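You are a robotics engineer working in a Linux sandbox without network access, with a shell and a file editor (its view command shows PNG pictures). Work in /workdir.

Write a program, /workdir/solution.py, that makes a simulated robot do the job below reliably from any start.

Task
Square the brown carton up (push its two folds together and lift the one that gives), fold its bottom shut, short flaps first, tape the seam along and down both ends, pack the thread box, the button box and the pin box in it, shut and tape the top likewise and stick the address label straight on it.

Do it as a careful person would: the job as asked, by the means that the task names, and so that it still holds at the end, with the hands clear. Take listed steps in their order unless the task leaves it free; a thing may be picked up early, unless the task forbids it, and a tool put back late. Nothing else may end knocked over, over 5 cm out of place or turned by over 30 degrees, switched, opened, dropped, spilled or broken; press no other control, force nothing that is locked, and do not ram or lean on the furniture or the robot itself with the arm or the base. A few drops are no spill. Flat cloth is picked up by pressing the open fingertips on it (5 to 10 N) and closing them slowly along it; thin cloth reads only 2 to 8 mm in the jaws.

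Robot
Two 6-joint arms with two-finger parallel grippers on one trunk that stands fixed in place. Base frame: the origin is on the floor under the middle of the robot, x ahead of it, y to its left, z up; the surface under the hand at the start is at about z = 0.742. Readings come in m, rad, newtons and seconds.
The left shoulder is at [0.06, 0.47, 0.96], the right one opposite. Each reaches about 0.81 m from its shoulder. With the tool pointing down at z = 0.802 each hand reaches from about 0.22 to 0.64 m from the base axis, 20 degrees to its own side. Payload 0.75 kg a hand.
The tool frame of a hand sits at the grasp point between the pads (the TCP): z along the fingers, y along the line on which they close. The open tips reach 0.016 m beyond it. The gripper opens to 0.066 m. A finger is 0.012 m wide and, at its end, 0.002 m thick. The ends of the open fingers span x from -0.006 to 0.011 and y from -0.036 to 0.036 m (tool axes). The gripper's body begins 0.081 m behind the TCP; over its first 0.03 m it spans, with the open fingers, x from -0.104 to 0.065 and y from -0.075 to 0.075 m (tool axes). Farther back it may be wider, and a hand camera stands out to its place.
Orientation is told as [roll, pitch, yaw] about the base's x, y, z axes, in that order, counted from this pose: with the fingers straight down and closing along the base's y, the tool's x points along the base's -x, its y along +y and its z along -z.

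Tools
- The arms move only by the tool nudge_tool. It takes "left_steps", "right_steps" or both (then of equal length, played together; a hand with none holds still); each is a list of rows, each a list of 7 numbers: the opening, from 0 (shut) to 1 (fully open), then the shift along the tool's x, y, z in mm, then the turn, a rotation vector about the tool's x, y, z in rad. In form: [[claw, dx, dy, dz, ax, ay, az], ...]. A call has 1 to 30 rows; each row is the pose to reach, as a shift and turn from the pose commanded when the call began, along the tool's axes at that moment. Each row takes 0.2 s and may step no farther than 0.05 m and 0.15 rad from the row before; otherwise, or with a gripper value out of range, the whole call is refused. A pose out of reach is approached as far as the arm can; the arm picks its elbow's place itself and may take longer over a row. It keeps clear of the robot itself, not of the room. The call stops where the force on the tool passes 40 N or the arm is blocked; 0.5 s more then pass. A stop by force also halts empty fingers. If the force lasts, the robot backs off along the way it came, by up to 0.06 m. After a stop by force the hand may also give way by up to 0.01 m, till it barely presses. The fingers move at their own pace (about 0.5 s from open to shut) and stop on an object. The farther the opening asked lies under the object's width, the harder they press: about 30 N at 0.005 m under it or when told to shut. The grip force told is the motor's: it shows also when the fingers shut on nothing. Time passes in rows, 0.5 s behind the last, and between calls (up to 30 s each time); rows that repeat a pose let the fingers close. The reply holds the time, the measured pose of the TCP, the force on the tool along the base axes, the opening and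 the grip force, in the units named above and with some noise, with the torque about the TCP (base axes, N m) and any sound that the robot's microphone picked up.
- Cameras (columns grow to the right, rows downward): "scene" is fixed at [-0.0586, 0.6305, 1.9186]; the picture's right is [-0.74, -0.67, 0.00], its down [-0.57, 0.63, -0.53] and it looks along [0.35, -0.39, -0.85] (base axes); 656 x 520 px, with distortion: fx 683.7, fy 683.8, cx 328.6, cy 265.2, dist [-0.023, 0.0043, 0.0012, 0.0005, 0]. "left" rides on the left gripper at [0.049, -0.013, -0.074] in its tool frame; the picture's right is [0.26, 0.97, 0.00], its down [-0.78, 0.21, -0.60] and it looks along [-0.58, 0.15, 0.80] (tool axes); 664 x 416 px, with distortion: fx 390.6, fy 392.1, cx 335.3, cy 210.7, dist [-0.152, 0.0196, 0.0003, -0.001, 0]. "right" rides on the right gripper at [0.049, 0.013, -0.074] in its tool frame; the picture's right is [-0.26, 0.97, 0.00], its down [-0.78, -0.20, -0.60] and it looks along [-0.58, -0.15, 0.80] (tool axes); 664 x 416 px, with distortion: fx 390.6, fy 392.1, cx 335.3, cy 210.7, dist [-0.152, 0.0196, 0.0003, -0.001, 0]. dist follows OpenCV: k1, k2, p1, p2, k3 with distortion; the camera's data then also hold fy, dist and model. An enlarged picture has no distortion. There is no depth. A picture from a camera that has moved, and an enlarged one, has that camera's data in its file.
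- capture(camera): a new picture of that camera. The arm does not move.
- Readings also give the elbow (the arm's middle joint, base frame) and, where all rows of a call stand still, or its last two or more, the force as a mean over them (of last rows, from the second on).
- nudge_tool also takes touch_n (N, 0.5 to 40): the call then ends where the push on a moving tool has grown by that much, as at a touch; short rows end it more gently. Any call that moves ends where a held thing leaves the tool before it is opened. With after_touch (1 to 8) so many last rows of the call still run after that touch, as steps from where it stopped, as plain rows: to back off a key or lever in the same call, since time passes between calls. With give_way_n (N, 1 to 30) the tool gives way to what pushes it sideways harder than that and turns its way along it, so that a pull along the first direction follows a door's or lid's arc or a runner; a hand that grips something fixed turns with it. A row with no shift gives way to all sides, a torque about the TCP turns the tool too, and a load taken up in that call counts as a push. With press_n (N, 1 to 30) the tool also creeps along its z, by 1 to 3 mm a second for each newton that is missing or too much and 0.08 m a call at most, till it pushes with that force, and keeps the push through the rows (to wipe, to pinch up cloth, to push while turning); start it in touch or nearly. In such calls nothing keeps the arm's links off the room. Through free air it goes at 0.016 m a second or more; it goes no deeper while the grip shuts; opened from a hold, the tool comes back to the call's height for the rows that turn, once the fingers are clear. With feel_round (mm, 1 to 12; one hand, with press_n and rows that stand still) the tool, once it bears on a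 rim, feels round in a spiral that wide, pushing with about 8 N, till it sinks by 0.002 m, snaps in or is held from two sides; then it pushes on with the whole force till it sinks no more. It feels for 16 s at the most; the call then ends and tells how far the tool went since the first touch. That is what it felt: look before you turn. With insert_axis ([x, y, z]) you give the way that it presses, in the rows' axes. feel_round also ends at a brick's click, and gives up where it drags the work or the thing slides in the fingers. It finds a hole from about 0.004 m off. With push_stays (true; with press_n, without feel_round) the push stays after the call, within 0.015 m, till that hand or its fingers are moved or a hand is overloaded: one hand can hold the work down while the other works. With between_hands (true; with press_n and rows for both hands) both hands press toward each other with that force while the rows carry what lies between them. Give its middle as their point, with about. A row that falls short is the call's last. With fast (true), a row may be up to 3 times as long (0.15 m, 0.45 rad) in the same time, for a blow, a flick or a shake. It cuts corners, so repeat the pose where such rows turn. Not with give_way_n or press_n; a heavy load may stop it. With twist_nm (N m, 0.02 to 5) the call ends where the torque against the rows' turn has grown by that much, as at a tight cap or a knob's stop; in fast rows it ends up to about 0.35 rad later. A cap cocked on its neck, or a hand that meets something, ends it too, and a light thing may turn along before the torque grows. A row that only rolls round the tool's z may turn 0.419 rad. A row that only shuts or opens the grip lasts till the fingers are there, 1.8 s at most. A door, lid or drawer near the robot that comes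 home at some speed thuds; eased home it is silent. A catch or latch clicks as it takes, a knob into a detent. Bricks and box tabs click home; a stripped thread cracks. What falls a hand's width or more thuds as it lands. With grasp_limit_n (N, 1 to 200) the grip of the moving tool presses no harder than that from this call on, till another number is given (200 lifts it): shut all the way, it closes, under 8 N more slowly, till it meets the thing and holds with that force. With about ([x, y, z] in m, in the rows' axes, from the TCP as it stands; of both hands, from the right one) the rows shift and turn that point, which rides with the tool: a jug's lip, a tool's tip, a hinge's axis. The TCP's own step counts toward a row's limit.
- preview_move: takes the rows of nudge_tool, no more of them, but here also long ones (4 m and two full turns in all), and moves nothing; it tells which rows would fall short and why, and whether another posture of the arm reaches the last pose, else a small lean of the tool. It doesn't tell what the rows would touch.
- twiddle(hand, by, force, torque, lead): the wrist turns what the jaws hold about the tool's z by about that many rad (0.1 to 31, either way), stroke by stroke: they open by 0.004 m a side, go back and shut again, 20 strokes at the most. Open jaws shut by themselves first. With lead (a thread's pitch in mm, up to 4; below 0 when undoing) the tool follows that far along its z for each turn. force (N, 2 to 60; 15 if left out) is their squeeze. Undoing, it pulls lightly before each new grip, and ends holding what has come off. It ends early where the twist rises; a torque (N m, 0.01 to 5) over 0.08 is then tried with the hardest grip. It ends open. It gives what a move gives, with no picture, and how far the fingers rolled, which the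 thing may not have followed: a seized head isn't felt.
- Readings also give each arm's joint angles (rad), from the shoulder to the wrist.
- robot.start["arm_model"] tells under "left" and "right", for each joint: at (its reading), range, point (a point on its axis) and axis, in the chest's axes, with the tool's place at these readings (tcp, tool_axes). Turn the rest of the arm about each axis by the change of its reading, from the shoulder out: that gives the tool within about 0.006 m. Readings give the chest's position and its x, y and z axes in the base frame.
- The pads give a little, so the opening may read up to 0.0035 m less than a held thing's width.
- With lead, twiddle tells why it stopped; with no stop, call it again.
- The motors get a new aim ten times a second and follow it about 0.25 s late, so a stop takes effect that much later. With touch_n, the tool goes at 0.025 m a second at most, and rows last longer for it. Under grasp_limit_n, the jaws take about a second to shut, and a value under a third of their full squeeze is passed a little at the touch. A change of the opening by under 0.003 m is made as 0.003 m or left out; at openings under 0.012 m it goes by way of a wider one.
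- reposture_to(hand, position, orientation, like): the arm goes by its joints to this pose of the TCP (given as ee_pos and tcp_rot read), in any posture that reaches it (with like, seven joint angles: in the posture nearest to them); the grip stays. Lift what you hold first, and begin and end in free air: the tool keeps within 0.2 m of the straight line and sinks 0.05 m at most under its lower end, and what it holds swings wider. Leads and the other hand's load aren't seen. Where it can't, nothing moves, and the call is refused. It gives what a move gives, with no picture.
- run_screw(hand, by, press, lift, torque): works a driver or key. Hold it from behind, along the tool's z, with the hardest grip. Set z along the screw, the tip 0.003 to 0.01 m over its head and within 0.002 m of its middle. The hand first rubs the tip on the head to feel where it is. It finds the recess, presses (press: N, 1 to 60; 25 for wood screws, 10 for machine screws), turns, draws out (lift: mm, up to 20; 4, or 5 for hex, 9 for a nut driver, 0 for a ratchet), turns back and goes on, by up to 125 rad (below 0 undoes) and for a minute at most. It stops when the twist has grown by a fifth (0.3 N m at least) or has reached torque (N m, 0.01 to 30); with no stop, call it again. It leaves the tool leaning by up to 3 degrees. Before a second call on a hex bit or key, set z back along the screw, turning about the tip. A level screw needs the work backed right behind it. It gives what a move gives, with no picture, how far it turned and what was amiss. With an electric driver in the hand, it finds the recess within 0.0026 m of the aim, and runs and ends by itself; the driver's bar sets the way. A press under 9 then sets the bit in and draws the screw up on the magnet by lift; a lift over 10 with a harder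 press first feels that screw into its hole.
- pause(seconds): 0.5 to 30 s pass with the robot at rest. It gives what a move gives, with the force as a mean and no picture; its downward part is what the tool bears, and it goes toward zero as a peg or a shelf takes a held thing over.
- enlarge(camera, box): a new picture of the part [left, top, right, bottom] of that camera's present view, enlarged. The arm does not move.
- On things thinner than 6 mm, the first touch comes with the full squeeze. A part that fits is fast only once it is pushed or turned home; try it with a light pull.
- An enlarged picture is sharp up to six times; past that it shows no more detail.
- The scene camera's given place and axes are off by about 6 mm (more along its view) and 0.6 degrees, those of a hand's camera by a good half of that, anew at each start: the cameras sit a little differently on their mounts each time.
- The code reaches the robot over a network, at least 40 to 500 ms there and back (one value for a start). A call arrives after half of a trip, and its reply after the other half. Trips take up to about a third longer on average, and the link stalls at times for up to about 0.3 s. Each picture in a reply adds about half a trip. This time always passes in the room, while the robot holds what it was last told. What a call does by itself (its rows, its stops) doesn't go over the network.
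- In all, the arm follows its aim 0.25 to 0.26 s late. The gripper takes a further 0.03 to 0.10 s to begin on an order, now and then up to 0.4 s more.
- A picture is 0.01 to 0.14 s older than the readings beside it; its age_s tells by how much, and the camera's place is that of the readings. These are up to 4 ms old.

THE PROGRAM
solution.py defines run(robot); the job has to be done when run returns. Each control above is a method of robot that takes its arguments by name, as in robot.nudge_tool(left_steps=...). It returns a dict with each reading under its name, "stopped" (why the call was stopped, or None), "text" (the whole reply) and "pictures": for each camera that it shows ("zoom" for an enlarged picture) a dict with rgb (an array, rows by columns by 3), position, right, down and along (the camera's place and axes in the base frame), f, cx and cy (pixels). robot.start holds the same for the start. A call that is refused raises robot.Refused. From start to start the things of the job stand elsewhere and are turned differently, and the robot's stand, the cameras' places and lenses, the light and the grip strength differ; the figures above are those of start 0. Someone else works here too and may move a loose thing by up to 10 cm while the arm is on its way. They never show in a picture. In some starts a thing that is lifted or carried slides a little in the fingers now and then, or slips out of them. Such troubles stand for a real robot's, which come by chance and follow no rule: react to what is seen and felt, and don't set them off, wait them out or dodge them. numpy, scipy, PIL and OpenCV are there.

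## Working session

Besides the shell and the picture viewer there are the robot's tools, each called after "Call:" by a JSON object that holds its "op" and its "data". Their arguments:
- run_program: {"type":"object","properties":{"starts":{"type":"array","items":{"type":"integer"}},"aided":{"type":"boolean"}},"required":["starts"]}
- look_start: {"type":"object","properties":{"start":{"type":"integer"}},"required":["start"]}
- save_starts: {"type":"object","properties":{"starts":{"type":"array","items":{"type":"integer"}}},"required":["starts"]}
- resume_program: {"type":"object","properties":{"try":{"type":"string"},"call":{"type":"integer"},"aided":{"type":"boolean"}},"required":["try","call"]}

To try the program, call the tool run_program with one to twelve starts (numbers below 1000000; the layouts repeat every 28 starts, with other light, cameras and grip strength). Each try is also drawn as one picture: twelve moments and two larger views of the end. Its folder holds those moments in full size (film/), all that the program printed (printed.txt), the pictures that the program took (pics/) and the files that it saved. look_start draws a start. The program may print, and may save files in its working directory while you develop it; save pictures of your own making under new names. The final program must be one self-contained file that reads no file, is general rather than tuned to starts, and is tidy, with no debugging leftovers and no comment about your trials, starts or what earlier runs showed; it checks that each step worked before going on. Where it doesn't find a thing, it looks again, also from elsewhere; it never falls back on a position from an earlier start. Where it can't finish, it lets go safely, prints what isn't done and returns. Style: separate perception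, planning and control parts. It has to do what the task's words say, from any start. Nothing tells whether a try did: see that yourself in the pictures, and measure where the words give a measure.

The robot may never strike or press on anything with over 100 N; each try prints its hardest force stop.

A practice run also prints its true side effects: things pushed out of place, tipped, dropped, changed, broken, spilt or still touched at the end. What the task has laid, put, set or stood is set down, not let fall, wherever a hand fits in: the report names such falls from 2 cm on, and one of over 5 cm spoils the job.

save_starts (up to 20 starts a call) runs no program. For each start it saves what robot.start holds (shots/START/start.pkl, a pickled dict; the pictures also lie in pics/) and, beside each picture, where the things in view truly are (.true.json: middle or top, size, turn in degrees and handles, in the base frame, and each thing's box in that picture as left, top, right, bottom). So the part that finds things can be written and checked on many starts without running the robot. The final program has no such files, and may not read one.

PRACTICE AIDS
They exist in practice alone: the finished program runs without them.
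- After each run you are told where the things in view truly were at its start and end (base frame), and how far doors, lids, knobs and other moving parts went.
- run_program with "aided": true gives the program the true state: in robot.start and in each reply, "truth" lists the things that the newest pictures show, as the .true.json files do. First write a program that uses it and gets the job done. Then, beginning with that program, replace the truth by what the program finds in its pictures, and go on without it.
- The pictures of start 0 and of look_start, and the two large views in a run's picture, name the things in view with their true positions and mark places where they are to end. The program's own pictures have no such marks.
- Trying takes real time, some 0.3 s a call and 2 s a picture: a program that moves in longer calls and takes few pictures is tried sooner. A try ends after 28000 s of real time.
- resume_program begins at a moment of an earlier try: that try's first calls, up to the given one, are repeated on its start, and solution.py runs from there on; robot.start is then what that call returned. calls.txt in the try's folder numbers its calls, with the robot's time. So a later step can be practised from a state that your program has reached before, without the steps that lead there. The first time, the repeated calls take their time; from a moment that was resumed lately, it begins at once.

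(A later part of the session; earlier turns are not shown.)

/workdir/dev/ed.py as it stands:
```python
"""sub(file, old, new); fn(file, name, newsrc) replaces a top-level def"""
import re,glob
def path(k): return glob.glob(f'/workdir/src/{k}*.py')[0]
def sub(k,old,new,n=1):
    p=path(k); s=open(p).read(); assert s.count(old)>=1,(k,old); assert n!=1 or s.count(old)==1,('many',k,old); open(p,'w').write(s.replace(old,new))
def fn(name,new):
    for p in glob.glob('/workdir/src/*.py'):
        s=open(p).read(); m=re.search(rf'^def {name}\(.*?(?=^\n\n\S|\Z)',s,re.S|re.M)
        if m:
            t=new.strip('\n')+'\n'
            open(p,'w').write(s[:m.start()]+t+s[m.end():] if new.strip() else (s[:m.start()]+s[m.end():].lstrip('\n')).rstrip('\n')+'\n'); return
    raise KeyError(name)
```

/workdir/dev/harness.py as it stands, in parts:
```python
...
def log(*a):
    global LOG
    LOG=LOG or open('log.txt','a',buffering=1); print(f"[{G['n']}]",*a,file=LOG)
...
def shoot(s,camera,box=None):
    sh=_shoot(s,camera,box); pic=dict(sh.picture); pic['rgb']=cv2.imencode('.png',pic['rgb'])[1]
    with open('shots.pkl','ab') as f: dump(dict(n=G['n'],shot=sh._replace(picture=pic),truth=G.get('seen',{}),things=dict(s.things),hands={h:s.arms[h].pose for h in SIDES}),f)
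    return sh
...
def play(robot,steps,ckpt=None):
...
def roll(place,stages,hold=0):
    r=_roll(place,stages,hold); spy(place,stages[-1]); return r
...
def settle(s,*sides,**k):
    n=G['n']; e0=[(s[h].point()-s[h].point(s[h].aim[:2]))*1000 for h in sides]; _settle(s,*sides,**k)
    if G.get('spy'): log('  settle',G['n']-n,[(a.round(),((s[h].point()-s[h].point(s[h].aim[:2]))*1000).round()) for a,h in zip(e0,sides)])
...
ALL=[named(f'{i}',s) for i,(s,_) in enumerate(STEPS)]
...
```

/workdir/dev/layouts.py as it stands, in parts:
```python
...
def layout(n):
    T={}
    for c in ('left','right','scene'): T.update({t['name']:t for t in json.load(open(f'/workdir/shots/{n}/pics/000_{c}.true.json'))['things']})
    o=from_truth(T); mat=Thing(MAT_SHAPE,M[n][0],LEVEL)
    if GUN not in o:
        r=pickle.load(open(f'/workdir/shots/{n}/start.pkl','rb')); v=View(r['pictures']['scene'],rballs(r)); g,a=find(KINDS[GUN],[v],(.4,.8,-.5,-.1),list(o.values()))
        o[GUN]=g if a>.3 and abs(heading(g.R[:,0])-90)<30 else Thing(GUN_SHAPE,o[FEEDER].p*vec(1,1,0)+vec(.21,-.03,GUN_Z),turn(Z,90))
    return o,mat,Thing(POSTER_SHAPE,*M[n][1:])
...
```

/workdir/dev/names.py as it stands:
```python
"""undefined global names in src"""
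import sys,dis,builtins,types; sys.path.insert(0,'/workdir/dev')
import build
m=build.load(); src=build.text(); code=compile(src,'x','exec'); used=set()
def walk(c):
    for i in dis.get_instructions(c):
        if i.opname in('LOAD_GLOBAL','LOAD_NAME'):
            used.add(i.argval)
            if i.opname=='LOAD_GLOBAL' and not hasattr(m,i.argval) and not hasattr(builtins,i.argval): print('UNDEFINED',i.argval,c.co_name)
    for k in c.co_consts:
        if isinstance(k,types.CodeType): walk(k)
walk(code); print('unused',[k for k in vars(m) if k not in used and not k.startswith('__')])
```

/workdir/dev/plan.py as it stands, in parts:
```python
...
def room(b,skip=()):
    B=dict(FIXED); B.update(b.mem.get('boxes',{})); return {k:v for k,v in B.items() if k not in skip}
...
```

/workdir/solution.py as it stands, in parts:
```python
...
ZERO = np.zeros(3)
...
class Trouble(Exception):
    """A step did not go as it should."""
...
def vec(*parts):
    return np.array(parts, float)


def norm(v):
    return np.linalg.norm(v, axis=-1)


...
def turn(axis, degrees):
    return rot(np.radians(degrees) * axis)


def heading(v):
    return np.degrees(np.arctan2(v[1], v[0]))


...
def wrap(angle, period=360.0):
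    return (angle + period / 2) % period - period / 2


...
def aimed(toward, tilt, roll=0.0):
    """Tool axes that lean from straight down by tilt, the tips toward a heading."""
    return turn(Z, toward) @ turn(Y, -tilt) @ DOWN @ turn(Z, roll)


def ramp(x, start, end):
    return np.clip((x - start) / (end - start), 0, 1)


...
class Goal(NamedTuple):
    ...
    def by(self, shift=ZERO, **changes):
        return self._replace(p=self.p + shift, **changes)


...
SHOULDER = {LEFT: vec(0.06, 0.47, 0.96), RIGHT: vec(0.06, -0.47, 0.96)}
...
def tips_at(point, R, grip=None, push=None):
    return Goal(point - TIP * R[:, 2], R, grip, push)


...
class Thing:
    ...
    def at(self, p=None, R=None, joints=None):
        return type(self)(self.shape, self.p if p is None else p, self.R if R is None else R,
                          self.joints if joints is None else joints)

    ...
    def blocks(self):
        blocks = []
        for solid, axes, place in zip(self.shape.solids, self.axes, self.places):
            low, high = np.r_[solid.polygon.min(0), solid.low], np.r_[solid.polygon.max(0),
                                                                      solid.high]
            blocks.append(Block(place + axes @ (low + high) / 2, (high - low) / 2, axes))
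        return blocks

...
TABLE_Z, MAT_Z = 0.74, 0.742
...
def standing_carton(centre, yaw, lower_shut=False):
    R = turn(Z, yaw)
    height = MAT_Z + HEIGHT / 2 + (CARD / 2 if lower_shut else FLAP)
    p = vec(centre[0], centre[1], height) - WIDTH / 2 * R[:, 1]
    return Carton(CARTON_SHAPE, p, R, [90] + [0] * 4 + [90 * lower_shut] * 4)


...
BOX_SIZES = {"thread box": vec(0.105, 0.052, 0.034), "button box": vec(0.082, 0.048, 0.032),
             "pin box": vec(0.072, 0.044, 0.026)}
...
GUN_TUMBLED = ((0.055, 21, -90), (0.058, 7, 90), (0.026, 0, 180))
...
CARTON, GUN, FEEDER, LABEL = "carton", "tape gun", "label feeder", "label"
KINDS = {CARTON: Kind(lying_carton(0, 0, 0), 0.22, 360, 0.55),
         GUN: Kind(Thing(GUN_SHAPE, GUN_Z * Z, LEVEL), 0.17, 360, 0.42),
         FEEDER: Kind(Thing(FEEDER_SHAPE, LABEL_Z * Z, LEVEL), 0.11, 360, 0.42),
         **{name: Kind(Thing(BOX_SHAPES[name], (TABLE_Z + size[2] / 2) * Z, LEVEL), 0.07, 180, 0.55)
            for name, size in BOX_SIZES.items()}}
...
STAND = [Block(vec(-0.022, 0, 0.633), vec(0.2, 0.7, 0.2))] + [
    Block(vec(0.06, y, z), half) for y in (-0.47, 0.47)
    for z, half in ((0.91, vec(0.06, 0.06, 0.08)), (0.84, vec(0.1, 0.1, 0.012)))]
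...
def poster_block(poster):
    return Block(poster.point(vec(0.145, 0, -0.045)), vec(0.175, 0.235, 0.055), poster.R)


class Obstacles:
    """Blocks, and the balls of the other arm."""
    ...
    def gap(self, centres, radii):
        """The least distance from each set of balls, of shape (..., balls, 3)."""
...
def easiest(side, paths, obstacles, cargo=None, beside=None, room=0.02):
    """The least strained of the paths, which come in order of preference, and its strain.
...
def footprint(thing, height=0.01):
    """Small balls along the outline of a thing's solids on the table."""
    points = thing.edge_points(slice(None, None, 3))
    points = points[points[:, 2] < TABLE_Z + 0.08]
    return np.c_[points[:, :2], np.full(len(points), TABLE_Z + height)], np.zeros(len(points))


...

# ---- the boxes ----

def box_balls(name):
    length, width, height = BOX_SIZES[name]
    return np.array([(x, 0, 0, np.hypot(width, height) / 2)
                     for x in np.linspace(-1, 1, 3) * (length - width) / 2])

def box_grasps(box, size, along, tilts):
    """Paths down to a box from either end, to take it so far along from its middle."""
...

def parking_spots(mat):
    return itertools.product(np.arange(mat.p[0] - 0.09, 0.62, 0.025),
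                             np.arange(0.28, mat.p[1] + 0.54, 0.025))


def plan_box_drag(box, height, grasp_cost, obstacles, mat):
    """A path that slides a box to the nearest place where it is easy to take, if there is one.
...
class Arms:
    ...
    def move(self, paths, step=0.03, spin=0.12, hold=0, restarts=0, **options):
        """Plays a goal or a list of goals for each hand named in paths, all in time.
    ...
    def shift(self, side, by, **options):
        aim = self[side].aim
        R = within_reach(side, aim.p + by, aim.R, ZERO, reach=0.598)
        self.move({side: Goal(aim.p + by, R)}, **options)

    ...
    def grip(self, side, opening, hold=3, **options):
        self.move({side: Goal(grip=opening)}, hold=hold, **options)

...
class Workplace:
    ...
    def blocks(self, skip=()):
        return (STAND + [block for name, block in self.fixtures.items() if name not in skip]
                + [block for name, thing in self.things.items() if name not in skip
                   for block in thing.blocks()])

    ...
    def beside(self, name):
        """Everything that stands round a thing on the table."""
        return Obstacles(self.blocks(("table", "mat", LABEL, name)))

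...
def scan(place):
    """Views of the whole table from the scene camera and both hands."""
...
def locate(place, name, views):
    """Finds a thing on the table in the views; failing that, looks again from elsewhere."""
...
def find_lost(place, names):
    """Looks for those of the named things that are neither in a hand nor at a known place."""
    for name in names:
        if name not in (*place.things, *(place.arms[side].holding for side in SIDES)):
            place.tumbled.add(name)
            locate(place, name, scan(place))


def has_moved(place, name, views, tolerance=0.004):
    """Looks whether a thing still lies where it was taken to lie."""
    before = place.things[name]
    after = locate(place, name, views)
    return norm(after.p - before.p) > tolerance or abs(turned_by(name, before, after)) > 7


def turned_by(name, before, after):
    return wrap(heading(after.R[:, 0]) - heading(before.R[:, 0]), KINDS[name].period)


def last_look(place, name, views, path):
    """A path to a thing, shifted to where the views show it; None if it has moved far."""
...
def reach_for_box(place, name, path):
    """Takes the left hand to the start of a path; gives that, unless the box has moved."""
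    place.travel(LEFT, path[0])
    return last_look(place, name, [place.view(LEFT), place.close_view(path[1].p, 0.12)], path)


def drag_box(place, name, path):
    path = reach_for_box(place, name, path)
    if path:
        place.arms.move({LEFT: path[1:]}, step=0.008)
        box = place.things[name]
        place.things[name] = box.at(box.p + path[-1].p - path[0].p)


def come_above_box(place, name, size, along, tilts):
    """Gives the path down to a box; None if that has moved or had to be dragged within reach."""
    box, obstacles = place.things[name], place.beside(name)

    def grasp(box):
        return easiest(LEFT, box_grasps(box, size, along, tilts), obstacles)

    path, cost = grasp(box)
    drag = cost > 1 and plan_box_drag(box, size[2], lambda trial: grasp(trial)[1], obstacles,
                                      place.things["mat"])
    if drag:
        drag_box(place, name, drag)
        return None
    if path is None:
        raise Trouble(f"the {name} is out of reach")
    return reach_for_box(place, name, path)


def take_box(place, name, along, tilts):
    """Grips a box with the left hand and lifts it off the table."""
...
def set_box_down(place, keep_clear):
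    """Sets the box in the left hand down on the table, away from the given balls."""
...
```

View /workdir/runs/113_start184/film.png

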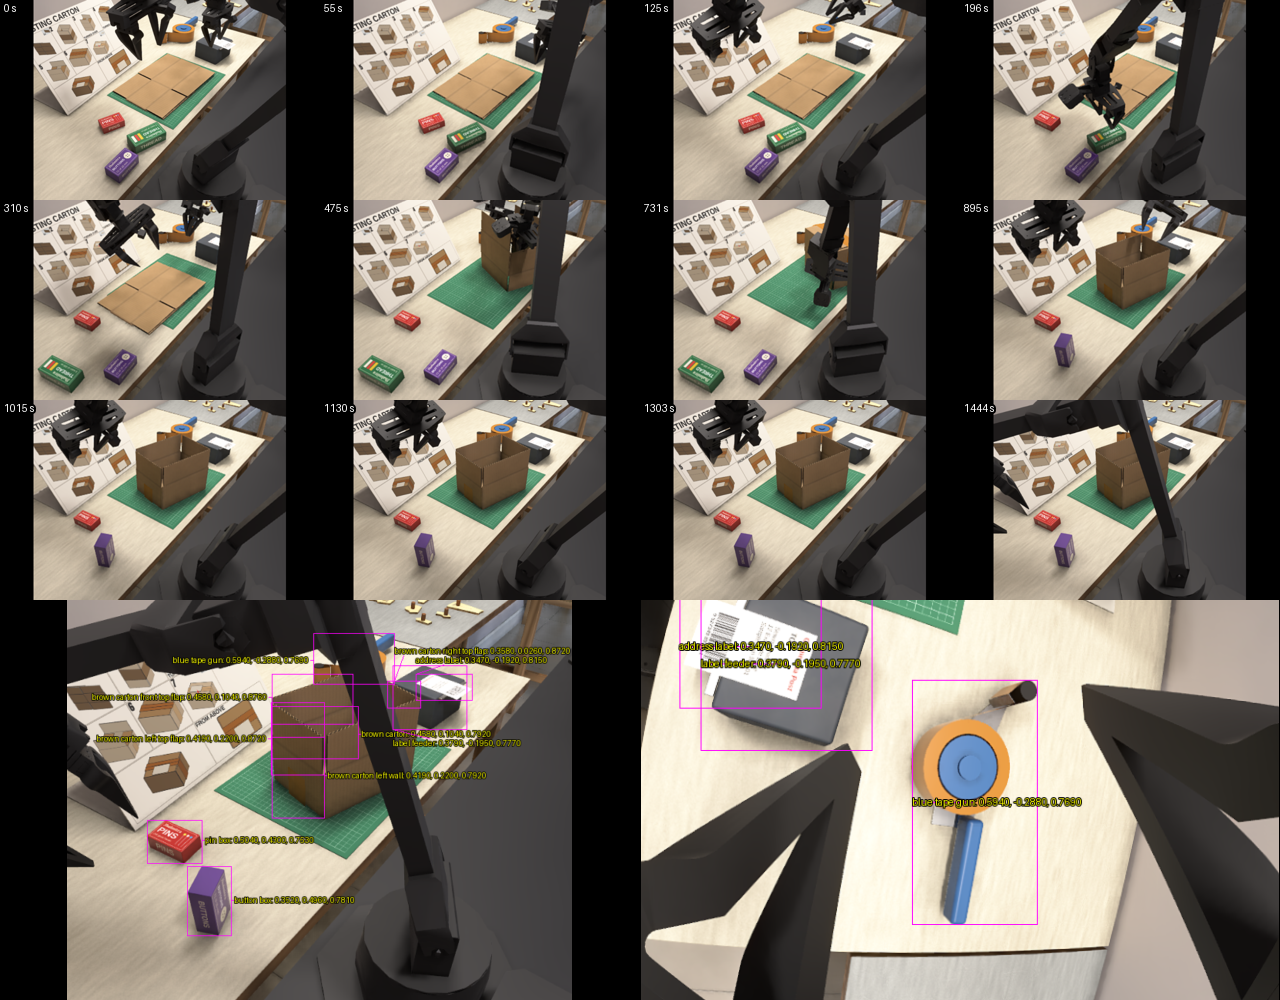

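View /workdir/runs/113_start173/film.png

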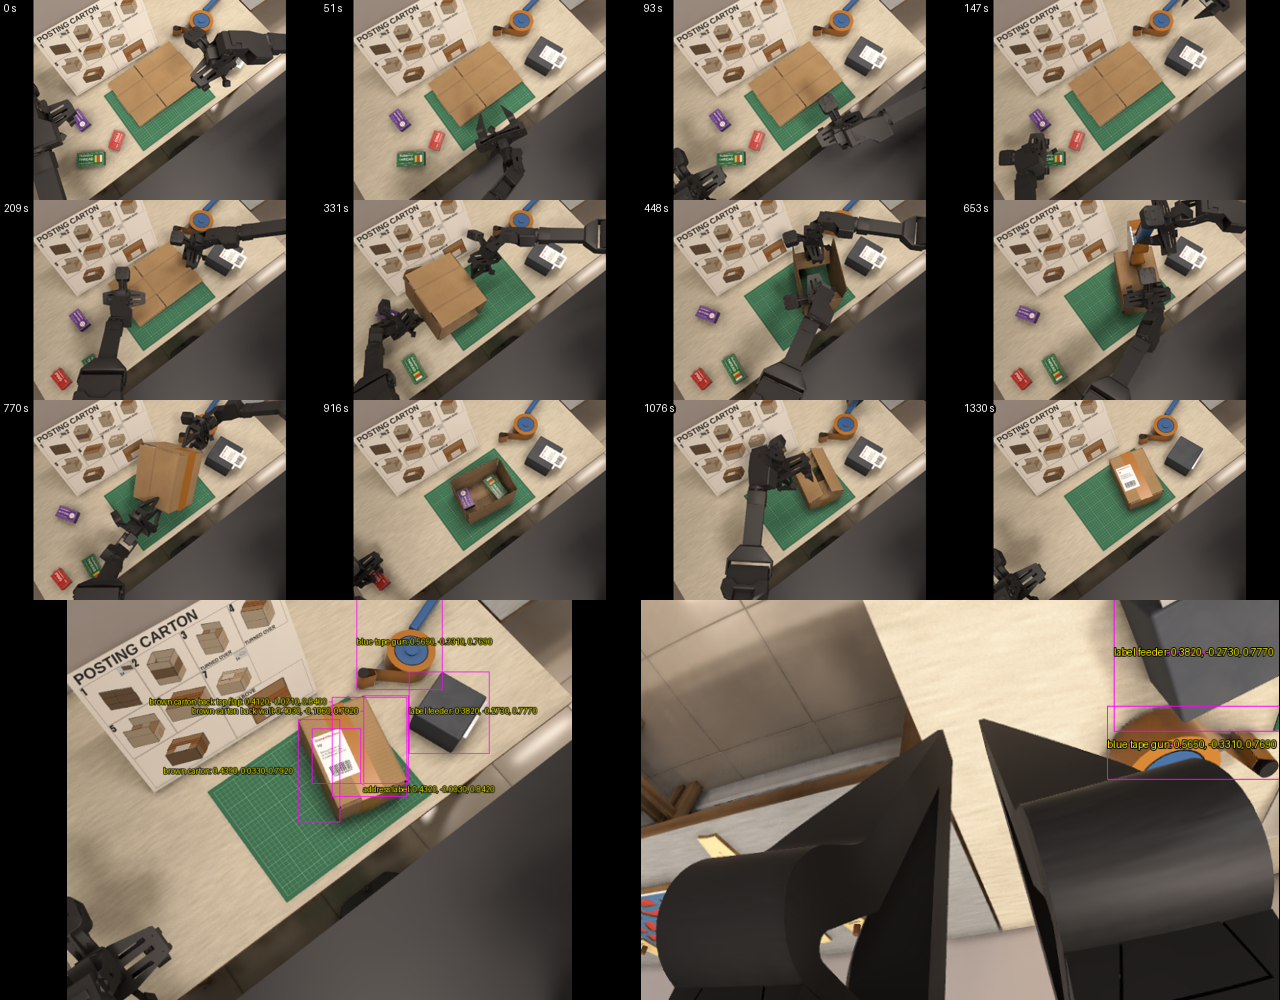

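```bash
cd /workdir && sed -n 1,68p src/80*; grep -n "BOX_SIZES =" -A6 src/35*; grep -n "def box_extent" -A14 src/*; grep -n "^def box_shape" -A16 src/35*; grep -n "^class Kind" -A40 src/35*; grep -n "tumbled" src/*
```

```text
# ======================================================================================
# The job
# ======================================================================================

MIDDLE = vec(0.43, 0.03, MAT_Z)
WHOLE_TABLE = (0.2, 0.75, -0.6, 0.65)
LOOKS = (vec(0.3, 0, -1), vec(0.2, 0.7, -1), vec(0.9, 0, -1), vec(0.2, -0.6, -1))


def calibrate(place):
    """Finds the mat, and from pictures of it the errors of both arms and all cameras."""
    for side in SIDES:
        place.rest(side, around(MIDDLE, 0.2))
    shots = [place.shoot("scene")]
    view = View(shots[0].picture, shots[0].balls)
    mat = sightings(Thing(MAT_SHAPE, MIDDLE, LEVEL), [view], WHOLE_TABLE, (-8, 0, 8))[0]
    mat = refine(mat, [view], (0.02, 0.02, 0, 0, 0, 5))
    poster = find_poster(mat, view)
    place.fixtures["poster"] = poster_block(poster) if poster else backdrop(mat.p[0] + 0.17)
    shots.append(place.shoot_closely(mat.p, 0.24))
    for attempt in range(3):
        for side in SIDES:
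            for goal in plan_calibration(place.arms[side], mat, place.obstacles(side), 8, attempt):
                place.travel(side, goal)
                shots.append(place.shoot(side))
            place.rest(side, around(mat.p, 0.2))
        calibration = Calibration(mat)
        cameras = [shot.camera for shot in calibration.fit(shots)]
        if min(map(cameras.count, SIDES)) >= 6 and "scene" in cameras:
            break
        mat = calibration.mat
    else:
        raise Trouble("the pictures of the mat do not agree with one another")
    place.calibration = calibration
    for side in SIDES:
        place.arms.calibrate(side, calibration.offsets(side))
    place.things["mat"] = calibration.mat


def scan(place):
    """Views of the whole table from the scene camera and both hands."""
    middle = place.things["mat"].p
    for side in SIDES:
        place.rest(side, around(middle, 0.2))
    views = [place.view("scene")]
    views += [place.close_view(middle + y * Y, 0.25) for y in (-0.35, 0, 0.35)]
    for (side, y), x in itertools.product(zip(SIDES, (0.35, -0.33)), (-0.06, 0.14)):
        if not place.arms[side].holding:
            views.append(place.look(side, middle + vec(x, y, 0.02), 0.15, LOOKS[0], 0.33))
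    return views


def recognise(place, name, views):
    """A thing's likeliest place in the views, and whether they leave no doubt of it."""
    kind, others, fits = KINDS[name], place.others(name), []
    if name in place.things:
        fits.append(best_fit([place.things[name]], views, others))
    if not fits or fits[0][1] < least_agreement(name, fits[0][0]):
        thing, fit = find(kind, views, WHOLE_TABLE, others)
        fits.append((right_way_round(thing, views) if name == CARTON else thing, fit))
        if name in place.tumbled and name in (GUN, *BOX_SIZES):
            fits += [find(other, views, WHOLE_TABLE, others) for other in tumbled_kinds(name)]
    thing, fit = max(fits, key=lambda entry: entry[1] - 0.05 * (entry is not fits[0]))
    if name == GUN:
        thing, fit = fit_gun_heading(thing, views, others)
    print("recognise", name, thing.p.round(3), round(heading(thing.R[:, 0])), [round(float(f[1]), 2) for f in fits])
    return thing, fit >= least_agreement(name, thing)

103:BOX_SIZES = {"thread box": vec(0.105, 0.052, 0.034), "button box": vec(0.082, 0.048, 0.032),
104-             "pin box": vec(0.072, 0.044, 0.026)}
105-BOX_SHAPES = {name: box_shape(*size, colour)
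106-              for (name, size), colour in zip(BOX_SIZES.items(), ("green", "purple", "red"))}
107-
108-# The gun's frame: origin in the middle of the roll, x toward the roller, z along the roll's axis.
109-ROLLER, ROLLER_RADIUS = vec(0.104, -0.058, 0), 0.0125
src/35_shapes.py:195:def box_extent(name, box):
src/35_shapes.py-196-    """Length, width and height of a box as it lies."""
src/35_shapes.py-197-    length, width, height = BOX_SIZES[name]
src/35_shapes.py-198-    return vec(length, width, height) if abs(box.R[2, 2]) > 0.7 else vec(length, height, width)
src/35_shapes.py-199-
src/35_shapes.py-200-
src/35_shapes.py-201-def tumbled_kinds(name):
src/35_shapes.py-202-    """The other ways in which a thing may come to lie: its height, pitch and roll."""
src/35_shapes.py-203-    ways = [(BOX_SIZES[name][1] / 2, 0, 90)] if name in BOX_SIZES else GUN_TUMBLED
src/35_shapes.py-204-    return [KINDS[name]._replace(model=KINDS[name].model.at(
src/35_shapes.py-205-        (TABLE_Z + height) * Z, turn(Y, -pitch) @ turn(X, roll))) for height, pitch, roll in ways]
src/35_shapes.py-206-
src/35_shapes.py-207-
src/35_shapes.py-208-def share_in_carton(carton, name, view):
src/35_shapes.py-209-    """How much of a box's top the view shows inside the open carton; thin fringes don't count."""
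98:def box_shape(length, width, height, colour):
99-    return Shape([slab((-length / 2, length / 2), (-width / 2, width / 2),
100-                       (-height / 2, height / 2), colour)], 0.005)
101-
102-
103-BOX_SIZES = {"thread box": vec(0.105, 0.052, 0.034), "button box": vec(0.082, 0.048, 0.032),
104-             "pin box": vec(0.072, 0.044, 0.026)}
105-BOX_SHAPES = {name: box_shape(*size, colour)
106-              for (name, size), colour in zip(BOX_SIZES.items(), ("green", "purple", "red"))}
107-
108-# The gun's frame: origin in the middle of the roll, x toward the roller, z along the roll's axis.
109-ROLLER, ROLLER_RADIUS = vec(0.104, -0.058, 0), 0.0125
110-HANDLE_WIDTH, GUN_MASS = 0.02, 0.45
111-GUN_Z = TABLE_Z + 0.029
112-GUN_TUMBLED = ((0.055, 21, -90), (0.058, 7, 90), (0.026, 0, 180))
113-GUN_SHAPE = Shape([
114-    disc(vec(0, 0), 0.055, (-0.024, 0.024), "tape"),
136:class Kind(NamedTuple):
137-    """A thing that lies loose on the table, and how well its outline must agree with pictures."""
138-    model: Thing
139-    radius: float
140-    period: int
141-    least: float
142-
143-
144-CARTON, GUN, FEEDER, LABEL = "carton", "tape gun", "label feeder", "label"
145-KINDS = {CARTON: Kind(lying_carton(0, 0, 0), 0.22, 360, 0.55),
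146-         GUN: Kind(Thing(GUN_SHAPE, GUN_Z * Z, LEVEL), 0.17, 360, 0.42),
147-         FEEDER: Kind(Thing(FEEDER_SHAPE, LABEL_Z * Z, LEVEL), 0.11, 360, 0.42),
148-         **{name: Kind(Thing(BOX_SHAPES[name], (TABLE_Z + size[2] / 2) * Z, LEVEL), 0.07, 180, 0.55)
149-            for name, size in BOX_SIZES.items()}}
150-
151-
152-def on_table(thing):
153-    return np.r_[0.02, 0.02, 0, 0, 0, 10, np.zeros(len(thing.joints))]
154-
155-
156-def in_hand(hand_pose, slides, swings):
157-    """How far a held thing may have slid along and swung about each of the tool's axes."""
158-    p, R = hand_pose
159-
160-    def spread(thing):
161-        return ([np.r_[slide * axis, ZERO] for slide, axis in zip(slides, R.T)]
162-                + [swing * np.r_[np.radians(np.cross(axis, thing.p - p)), axis]
163-                   for swing, axis in zip(swings, R.T)])
164-    return spread
165-
166-
167-def best_fit(trials, views, others=(), spread=on_table):
168-    """Refines each trial; gives the best and its agreement with the views."""
169-    fits = [refine(trial, views, spread(trial), others) for trial in trials]
170-    best = max(fits, key=lambda fit: score(fit, views, 0.002, others))
171-    return best, agreement(best, views, others)
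172-
173-
174-def find(kind, views, region, others=()):
175-    """A thing's best place in a region of the table, and its agreement with the views."""
176-    trials = sightings(kind.model, views, region, np.arange(0, kind.period, 10), others)
src/35_shapes.py:201:def tumbled_kinds(name):
src/70_workplace.py:13:        self.tumbled, self.carton_before = set(), []
src/80_survey.py:61:        if name in place.tumbled and name in (GUN, *BOX_SIZES):
src/80_survey.py:62:            fits += [find(other, views, WHOLE_TABLE, others) for other in tumbled_kinds(name)]
src/80_survey.py:79:            place.tumbled.add(name)
src/80_survey.py:95:            place.tumbled.add(name)
src/82_square.py:57:        place.tumbled.add(name)
```

```bash
cd /workdir && grep -n "^def pack(" -B2 -A75 src/86*; grep -n "^PACKING" -A4 src/*; grep -n "def packing_paths\|def packing_path" -A28 src/56*
```

```text
20-
21-
22:def pack(place, name):
23-    """Takes a box by one end, lowers it into the carton until it nears the floor and lets go."""
24-    arms, hand = place.arms, place.arms[LEFT]
25-    if not hand.holding:
26-        place.rest(RIGHT, around(place.things[CARTON].top, 0.15))
27-        take_box(place, name, BOX_SIZES[name][0] / 2 - 0.018, range(PACKING[name][1], 22, 4))
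28-        arms.shift(LEFT, 0.04 * Z, step=0.015)
29-    way_in, way_out = packing_path(place.things[CARTON], hand.held, name)
30-    place.travel(LEFT, way_in[0])
31-    if carton_has_moved(place):
32-        return
33-    arms.settle(LEFT)
34-    arms.move({LEFT: way_in[1:3]}, step=0.02)
35-    arms.move({LEFT: way_in[3:]}, step=0.008, spin=0.06)
36-    arms.grip(LEFT, min(1.0, (hand.opening + 0.012) / JAW))
37-    hand.let_go()
38-    arms.move({LEFT: way_out}, step=0.02)
39-
40-
41-def is_packed(place, name):
42-    """Looks into the carton for a box that is neither on the table nor in the hand."""
43-    if name in place.things or place.arms[LEFT].holding:
44-        return False
45-    carton = place.things[CARTON]
46-    for side, lean in ((LEFT, 0.22 * carton.v), (RIGHT, 0.3 * X), (LEFT, 0.4 * Y), (LEFT, ZERO)):
47-        share = share_in_carton(carton, name, place.look(side, carton.centre, 0.08, lean - Z, 0.28))
48-        print("in carton", name, share)
49-        if share > 0.1:
50-            return True
51-    find_lost(place, [name])
52-    return False
53-
54-
55-def draw_along(place, target):
56-    """Pinches the near short flap of the open carton and draws the carton to the target."""
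57-    arms, carton = place.arms, place.things[CARTON]
58-    above, *path = easiest(LEFT, turning_paths(carton, target), place.fixed())[0]
59-    place.rest(RIGHT, around(target.top, 0.15))
60-    place.travel(LEFT, above)
61-    if carton_has_moved(place):
62-        return
63-    arms.settle(LEFT)
64-    arms.move({LEFT: path[0]}, step=0.015)
65-    arms.grip(LEFT, 0.0, hold=4, grasp_limit_n=200)
66-    arms.move({LEFT: [goal.by(0.004 * Z, grip=0.0) for goal in path] + [path[-1].by(grip=0.0)]},
67-              step=0.012, spin=0.06)
68-    arms.grip(LEFT, 0.6)
69-    arms.shift(LEFT, -0.08 * path[-1].R[:, 2])
70-    place.things[CARTON] = glide(carton, target, 1)
71-    inspect(place)
72-
73-
74-def take_label(place):
75-    """Pinches the label's free end and peels it off the feeder."""
76-    arms, hand, feeder = place.arms, place.arms[RIGHT], place.things[FEEDER]
77-    place.things[FEEDER] = Thing(FEEDER_SHAPE, feeder.p, feeder.R)
78-    path, _ = easiest(RIGHT, label_grasps(feeder), place.fixed(without=FEEDER), room=0.008)
79-    place.take_places({RIGHT: path[0]})
80-    path = last_look(place, FEEDER, [place.view(RIGHT), place.close_view(path[1].p, 0.14)], path)
81-    if not path:
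82-        return
83-    scooping, peeling = path[:len(LABEL_SCOOPING)], path[len(LABEL_SCOOPING):]
84-    for goal in scooping[:2]:
85-        arms.move({RIGHT: goal}, step=0.01, grasp_limit_n=200)
86-        arms.settle(RIGHT)
87-    arms.move({RIGHT: scooping[2:]}, step=0.004, hold=1)
88-    arms.move({RIGHT: peeling[0]}, hold=4)
89-    arms.move({RIGHT: peeling[1:]}, step=0.005)
90-    hand.hold(LABEL, PINCHED_LABEL.carried(HOME, hand.pose), LABEL_BALLS)
91-    feeder = place.things[FEEDER]
92-    place.things[FEEDER] = Thing(BARE_FEEDER_SHAPE, feeder.p, feeder.R)
93-
94-
95-def press_on_label(place, along, force):
96-    path = easiest(LEFT, dabbing_paths(place.things[CARTON], along), place.fixed())[0]
97-    place.travel(LEFT, path[0], room=0.012)
src/56_paths2.py:264:PACKING = {"thread box": (1, -6, 16, 0.818), "button box": (-1, -18, 16, 0.818),
src/56_paths2.py-265-           "pin box": (0, -12, 20, 0.807)}
src/56_paths2.py-266-FLOOR_Z = MAT_Z + 2 * CARD
src/56_paths2.py-267-
src/56_paths2.py-268-
276:def packing_path(carton, held, name):
277-    """The left hand's way down into the carton until the box nears the floor, and out again."""
278-    toward, _, pitch, lowest = PACKING[name]
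279-    down = in_carton(carton, 0, pitch, toward)
280-    height = max(lowest, FLOOR_Z - held.carried(HOME, down[:2]).corners(0)[:, 2].min())
281-    way_in = ((1.01, pitch + 15, 0), (0.93, pitch, 0), (0.87, pitch - 5, 0),
282-              (max(0.845, height + 0.015), pitch - 3, 0.3 * toward),
283-              (height + 0.008, pitch, toward), (height, pitch, toward))
284-    way_out = ((height + 0.025, pitch, 0.8 * toward), (0.88, pitch, 0.3 * toward),
285-               (0.95, pitch + 10, 0), (1.0, pitch + 15, 0))
286-    return [[in_carton(carton, *stage)._replace(grip=None) for stage in way]
287-            for way in (way_in, way_out)]
288-
289-
290-# ---- the label: the fingertips' place along and above it, and the fingers' slope ----
291-
292-LABEL_ASIDE, LABEL_PINCH = 0.032, vec(0.015 - LABEL_LENGTH / 2, 0, 0)
293-LABEL_SCOOPING = ((-0.007, 0.04, 1.0), (-0.007, -0.0115, 0.9), (0.0095, -0.0115, 0.7),
294-                  (0.011, -0.002, 0.55), (0.0145, 0.006, 0.4), (0.018, 0.011, 0.25))
295-LABEL_PEELING = ((0.018, 0.011, 0), (0.018, 0.022, 0), (0.027, 0.05, 0), (0.045, 0.08, 0),
296-                 (0.055, 0.13, 0))
297-LABEL_LAYING = ((-0.02, 0.09, 35), (-0.018, 0.052, 35), (-0.026, 0.03, 30), (-0.031, 0.012, 25),
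298-                (-0.033, 0.006, 22))
299-LABEL_LEAVING = ((-0.033, 0.01, 22), (-0.078, 0.01, 22), (-0.088, 0.05, 30))
300-LABEL_MIDDLE, LABEL_ENDS = -0.005, (0.036, -0.038)
301-LABEL_BALLS = np.array([(0.015, 0, 0, 0.04)])
302-PINCHED_LABEL = Thing(LABEL_SHAPE, -LABEL_PINCH, LEVEL).carried(
303-    tips_at(ZERO, aimed(0, 90, -90))[:2], HOME)
304-
```

```bash
cd /workdir && grep -n "def beside" -B1 -A8 src/70*; grep -n "^def ramp" -A4 src/*; grep -n "^def aimed" -A10 src/*; grep -n "^def tips_at" -A6 src/*; sed -n 174,194p src/35*; grep -n "^def sightings" -A45 src/30*; grep -n "cannot reach" -B22 -A4 src/60*
```

```text
28-
29:    def beside(self, name):
30-        """Everything that stands round a thing on the table."""
31-        return Obstacles(self.blocks(("table", "mat", LABEL, name)))
32-
33-    def put_down(self, side):
34-        hand = self.arms[side]
35-        self.things[hand.holding] = hand.held.carried(HOME, hand.pose)
36-        hand.let_go()
37-
src/10_geometry.py:107:def ramp(x, start, end):
src/10_geometry.py-108-    return np.clip((x - start) / (end - start), 0, 1)
src/10_geometry.py-109-
src/10_geometry.py-110-
src/10_geometry.py-111-class Block(NamedTuple):
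src/10_geometry.py:102:def aimed(toward, tilt, roll=0.0):
src/10_geometry.py-103-    """Tool axes that lean from straight down by tilt, the tips toward a heading."""
src/10_geometry.py-104-    return turn(Z, toward) @ turn(Y, -tilt) @ DOWN @ turn(Z, roll)
src/10_geometry.py-105-
src/10_geometry.py-106-
src/10_geometry.py-107-def ramp(x, start, end):
src/10_geometry.py-108-    return np.clip((x - start) / (end - start), 0, 1)
src/10_geometry.py-109-
src/10_geometry.py-110-
src/10_geometry.py-111-class Block(NamedTuple):
src/10_geometry.py-112-    """An obstacle."""
src/20_arm.py:124:def tips_at(point, R, grip=None, push=None):
src/20_arm.py-125-    return Goal(point - TIP * R[:, 2], R, grip, push)
src/20_arm.py-126-
src/20_arm.py-127-
src/20_arm.py-128-def within_reach(side, point, R, offset=TIP * Z, reach=0.583):
src/20_arm.py-129-    """Leans R about the tool point at offset, which lies at point, until the arm reaches."""
src/20_arm.py-130-    for _ in range(60):
def find(kind, views, region, others=()):
    """A thing's best place in a region of the table, and its agreement with the views."""
    trials = sightings(kind.model, views, region, np.arange(0, kind.period, 10), others)
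    thing, fit = best_fit(trials, views, others)
    if fit >= kind.least:
        return thing, fit
    trials = [refine(trial, views, on_table(trial), others, (0.04, 0.03, 0.02)) for trial in trials]
    return best_fit([thing] + trials, views, others)


def least_agreement(name, thing):
    """The agreement that leaves no doubt of a thing; less for a gun that shows its shaded side."""
    return KINDS[name].least * (0.7 if name == GUN and thing.R[2, 2] < 0.5 else 1)


def fit_gun_heading(gun, views, others):
    """The gun's roll fits at any heading, so all are tried; gives the gun and its agreement."""
    turned = sweep(gun, views, 5, range(12, 349, 6), 0.006, others)
    return best_fit([gun, turned], views, others)


369:def sightings(thing, views, region, turns, others=(), count=5, cell=0.004):
370-    """Where in a region of the table the thing may lie, turned by any of turns, best first.
371-
372-    Each of its colours is mapped as from above and matched with bands along its borders.
373-    """
374-    margin, (x0, x1, y0, y1) = 0.24, region
375-    xs, ys = np.arange(x0 - margin, x1 + margin, cell), np.arange(y0 - margin, y1 + margin, cell)
376-    half = int(margin / cell)
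377-    tops = [block.centre[2] + np.abs(block.axes[2]) @ block.half for block in thing.blocks()]
378-    maps = {}
379-    for colour in set(thing.shape.colours) - {""}:
380-        height = np.mean(np.array(tops)[thing.shape.colours == colour])
381-        grid = np.stack(np.meshgrid(xs, ys, [height], indexing="ij"), -1)[:, :, 0]
382-        total, seen = 0.0, 0.5
383-        for view in views:
384-            pixels = view.project(grid)
385-            clear = view.clear(pixels) & ~covered(view, pixels, colour, others)
386-            total = total + clear * (view.read(view.colour(colour), pixels) - 0.3)
387-            seen = seen + clear
388-        maps[colour] = (total / seen).astype(np.float32)
389-    found = []
390-    for angle in turns:
391-        trial = thing.at(R=turn(Z, angle) @ thing.R)
392-        plan = np.full((2 * half + 1,) * 2, 255, np.uint8)
393-        for index in np.argsort(tops):
394-            if thing.shape.colours[index] in maps:
395-                corners = (trial.corners(index) - trial.p)[:, 1::-1] / cell + half
396-                fill(plan, corners, list(maps).index(thing.shape.colours[index]))
397-        votes = 0.0
398-        for number, colour_map in enumerate(maps.values()):
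399-            mask, band = (plan == number).astype(np.uint8), np.ones((9, 9), np.uint8)
400-            pattern = 2.0 * mask - cv2.erode(mask, band) - cv2.dilate(mask, band)
401-            votes = votes + cv2.matchTemplate(colour_map, pattern.astype(np.float32), cv2.TM_CCORR)
402-        for _ in range(2):
403-            i, j = np.unravel_index(votes.argmax(), votes.shape)
404-            found.append((votes[i, j], angle, trial.at(p=vec(xs[i + half], ys[j + half],
405-                                                             thing.p[2]))))
406-            votes[max(i - 10, 0):i + 11, max(j - 10, 0):j + 11] = -np.inf
407-    best = []
408-    for _, angle, trial in sorted(found, key=lambda entry: -entry[0]):
409-        if all(norm(trial.p - other.p) > 0.025 or abs(wrap(angle - other_angle)) > 25
410-               for other_angle, other in best):
411-            best.append((angle, trial))
412-    return [trial for _, trial in best[:count]]
413-
414-
52-    def tips(self):
53-        p, R = self.pose
54-        return p + TIP * R[:, 2]
55-
56-    def point(self, pose=None):
57-        p, R = pose or self.pose
58-        return p if self.tool_point is None else p + R @ self.tool_point
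59-
60-    def distance(self, goal):
61-        p, R = self.pose
62-        return norm(goal.p - p) + 0.1 * norm(rotvec(goal.R.T @ R))
63-
64-    def nearest(self, commands):
65-        return int(np.argmin([self.distance(command.goal) for command in commands]))
66-
67-    def commands(self, path):
68-        """The poses to send so that the hand follows the path in spite of sag and friction."""
69-        p, R, pushes = (np.array([getattr(goal, key) for goal in path])
70-                        for key in ("p", "R", "push"))
71-        start = self.aimed_q
72-        q = joint_path(self.side, p, R, start)
73-        if joint_room(q).min() < 0:
74:            raise Trouble(f"the {self.side} hand cannot reach {p[joint_room(q).argmin()].round(3)}")
75-        chain = Chain(self.side, q)
76-        point = self.point((chain.p, chain.R))
77-        travel = np.diff(q, axis=0, prepend=start[None])
78-        if self.tool_point is None:
```

```bash
cd /workdir && python3 - <<'E'
import sys; sys.path.insert(0,'dev')
from ed import *
fn('tumbled_kinds','''
def tumbled_kinds(name):
    """The other ways in which a thing may come to lie: its height, pitch and roll."""
    ways = GUN_TUMBLED
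    if name in BOX_SIZES:
        length, width, _ = BOX_SIZES[name]
        ways = ((width / 2, 0, 90), (length / 2, 90, 0))
    return [KINDS[name]._replace(model=KINDS[name].model.at(
        (TABLE_Z + height) * Z, turn(Y, -pitch) @ turn(X, roll))) for height, pitch, roll in ways]


def stands_on_end(thing):
    return abs(thing.R[2, 0]) > 0.7
''')
fn('turned_by','''
def turned_by(name, before, after):
    level = 1 if stands_on_end(before) else 0
    return wrap(heading(after.R[:, level]) - heading(before.R[:, level]), KINDS[name].period)
''')
sub('55','''def parking_spots(mat):''','''def box_pushes(box, length, obstacles):
    """Paths on which the shut fingers tip a box off its end, toward where there is room."""
    def cost(ahead):
        landing = box.p + length * (np.outer((0.5, 1), ahead) - Z / 2) + 0.03 * Z
        return ramp(obstacles.gap(landing, 0.03), 0.02, -0.03) + norm(landing[0] - HANDY_PLACE)

    ahead, top = min(box.R[:, 2], -box.R[:, 2], key=cost), box.p + (length / 2 - 0.012) * Z
    for tilt, swing in itertools.product((0, 15, 30, 45), (0, 45, -45)):
        R = aimed(heading(box.p - SHOULDER[LEFT]) + swing, tilt)
        yield [tips_at(top + along * ahead + up * Z, R, 0.0, ZERO) for along, up in TIPPING]


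def parking_spots(mat):''')
sub('55','''# ---- the boxes ----
''','''# ---- the boxes ----

HANDY_PLACE = vec(0.47, 0.42, TABLE_Z)
TIPPING = ((-0.05, 0.07), (-0.05, 0), (-0.017, 0), (0.025, 0.008), (0.025, 0.07))

''')
fn('come_above_box','''
def tip_box_over(place, name):
    obstacles = place.beside(name)
    paths = box_pushes(place.things[name], BOX_SIZES[name][0], obstacles)
    path = reach_for_box(place, name, easiest(LEFT, paths, obstacles)[0])
    if path:
        place.arms.move({LEFT: path}, step=0.008)
        del place.things[name]
        find_lost(place, [name])


def come_above_box(place, name, size, along, tilts):
    """Gives the path down to a box; None if that has moved, or had to be laid flat or dragged."""
    box, obstacles = place.things[name], place.beside(name)
    if stands_on_end(box):
        tip_box_over(place, name)
        return None

    def grasp(box):
        return easiest(LEFT, box_grasps(box, size, along, tilts), obstacles)

    path, cost = grasp(box)
    print("box cost", name, round(cost, 2))
    drag = cost > 1 and plan_box_drag(box, size[2], lambda trial: grasp(trial)[1], obstacles,
                                      place.things["mat"])
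    if drag:
        drag_box(place, name, drag)
        return None
    if path is None:
        raise Trouble(f"the {name} is out of reach")
    return reach_for_box(place, name, path)
''')
E
python3 dev/names.py
cat > dev/sol_end.py <<'E'
import sys; sys.path.insert(0,'/workdir/dev')
from harness import *
def tru(place,name):
    place.shoot('scene'); t=G['truth'].get(name); log('   true',name,t and (t['centre'],t['yaw'],t.get('tilt')))
def ends(place):
    arms=place.arms
    for name in BOX_SIZES:
        locate(place,name,scan(place))
        box=place.things[name]; L,W,H=BOX_SIZES[name]; obst=place.beside(name)
        def paths():
            for tilt,sign in itertools.product((45,55,35,62),(1,-1)):
                ahead=sign*box.R[:,0]; pt=box.p-(L/2-.018)*ahead+(H/2-.014)*Z
                g=tips_at(pt,aimed(heading(ahead),tilt),1.0,ZERO); up=pt*vec(1,1,0)+(TABLE_Z+L-.018+.002)*Z
                R1=aimed(heading(ahead),tilt-90)
                yield [g.by(.07*Z),g]+[tips_at(up+.03*Z,aimed(heading(ahead),tilt-a),0.0,ZERO) for a in (0,30,60,90)]+[tips_at(up,R1,0.0,ZERO),tips_at(up+.07*Z,R1,1.0,ZERO)]
        path,c=easiest(LEFT,paths(),obst,room=.008); log('stand',name,c)
        if c>3: continue
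        path=reach_for_box(place,name,path)
        if not path: continue
        arms.move({LEFT:path[0]}); arms.settle(LEFT); arms.move({LEFT:path[1]},step=.01); arms.grip(LEFT,0.0,hold=6,grasp_limit_n=14)
        try:
            arms.move({LEFT:path[2:6]},step=.012); arms.settle(LEFT); arms.move({LEFT:path[6]},step=.005)
        except Trouble as e: log('slip',e)
        arms.grip(LEFT,1.0); arms.shift(LEFT,.08*Z)
        del place.things[name]; find_lost(place,[name]); b=place.things[name]; log('found',name,b.p.round(3),stands_on_end(b)); tru(place,name)
        take_box(place,name,0.0,(0,10,20)); log('taken',name,arms[LEFT].opening)
        set_box_down(place,footprint(place.things[CARTON])); tru(place,name)
def run(robot): play(robot,ALL[:2]+[ends],None)
E
cp dev/sol_end.py solution.py; python3 - <<'E'
import sys; sys.path.insert(0,'/workdir/dev')
from layouts import *
o,mat,poster=layout(16); obst=Obstacles(STAND+[poster_block(poster)]+standing_carton((0.42,0.1),-108,True).blocks())
for name in ('pin box','thread box'):
  L=BOX_SIZES[name][0]
  for x in (0.23,0.3,0.4,0.5,0.6,0.68,0.74):
    s=f'{x:.2f} '
    for y in np.arange(0.28,0.68,0.08):
        for a in (0,45,90,135):
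            b=o[name].at(vec(x,y,TABLE_Z+L/2),turn(Z,a)@turn(Y,-90))
            p,c=easiest(LEFT,box_pushes(b,L,obst),obst); s+=str(min(9,int(c*3)))
        s+='  '
    print(s)
E
```

```text
unused ['run']
0.23 8202  8303  8303  8303  8303  
0.30 0000  0000  0000  0000  0000  
0.40 0010  0000  0000  0000  0000  
0.50 0000  0000  0000  0000  0000  
0.60 9919  9929  9839  0031  0000  
0.68 9999  9999  9999  0154  0000  
0.74 9999  9999  9999  9999  1116  
0.23 3000  3001  6101  4100  3000  
0.30 0000  0000  0000  0000  0000  
0.40 0010  0000  0000  0000  0000  
0.50 0000  0000  0000  0000  0000  
0.60 9403  9604  9206  0001  0000  
0.68 9999  9999  9999  0152  0000  
0.74 9999  9999  9999  9999  1095  
```

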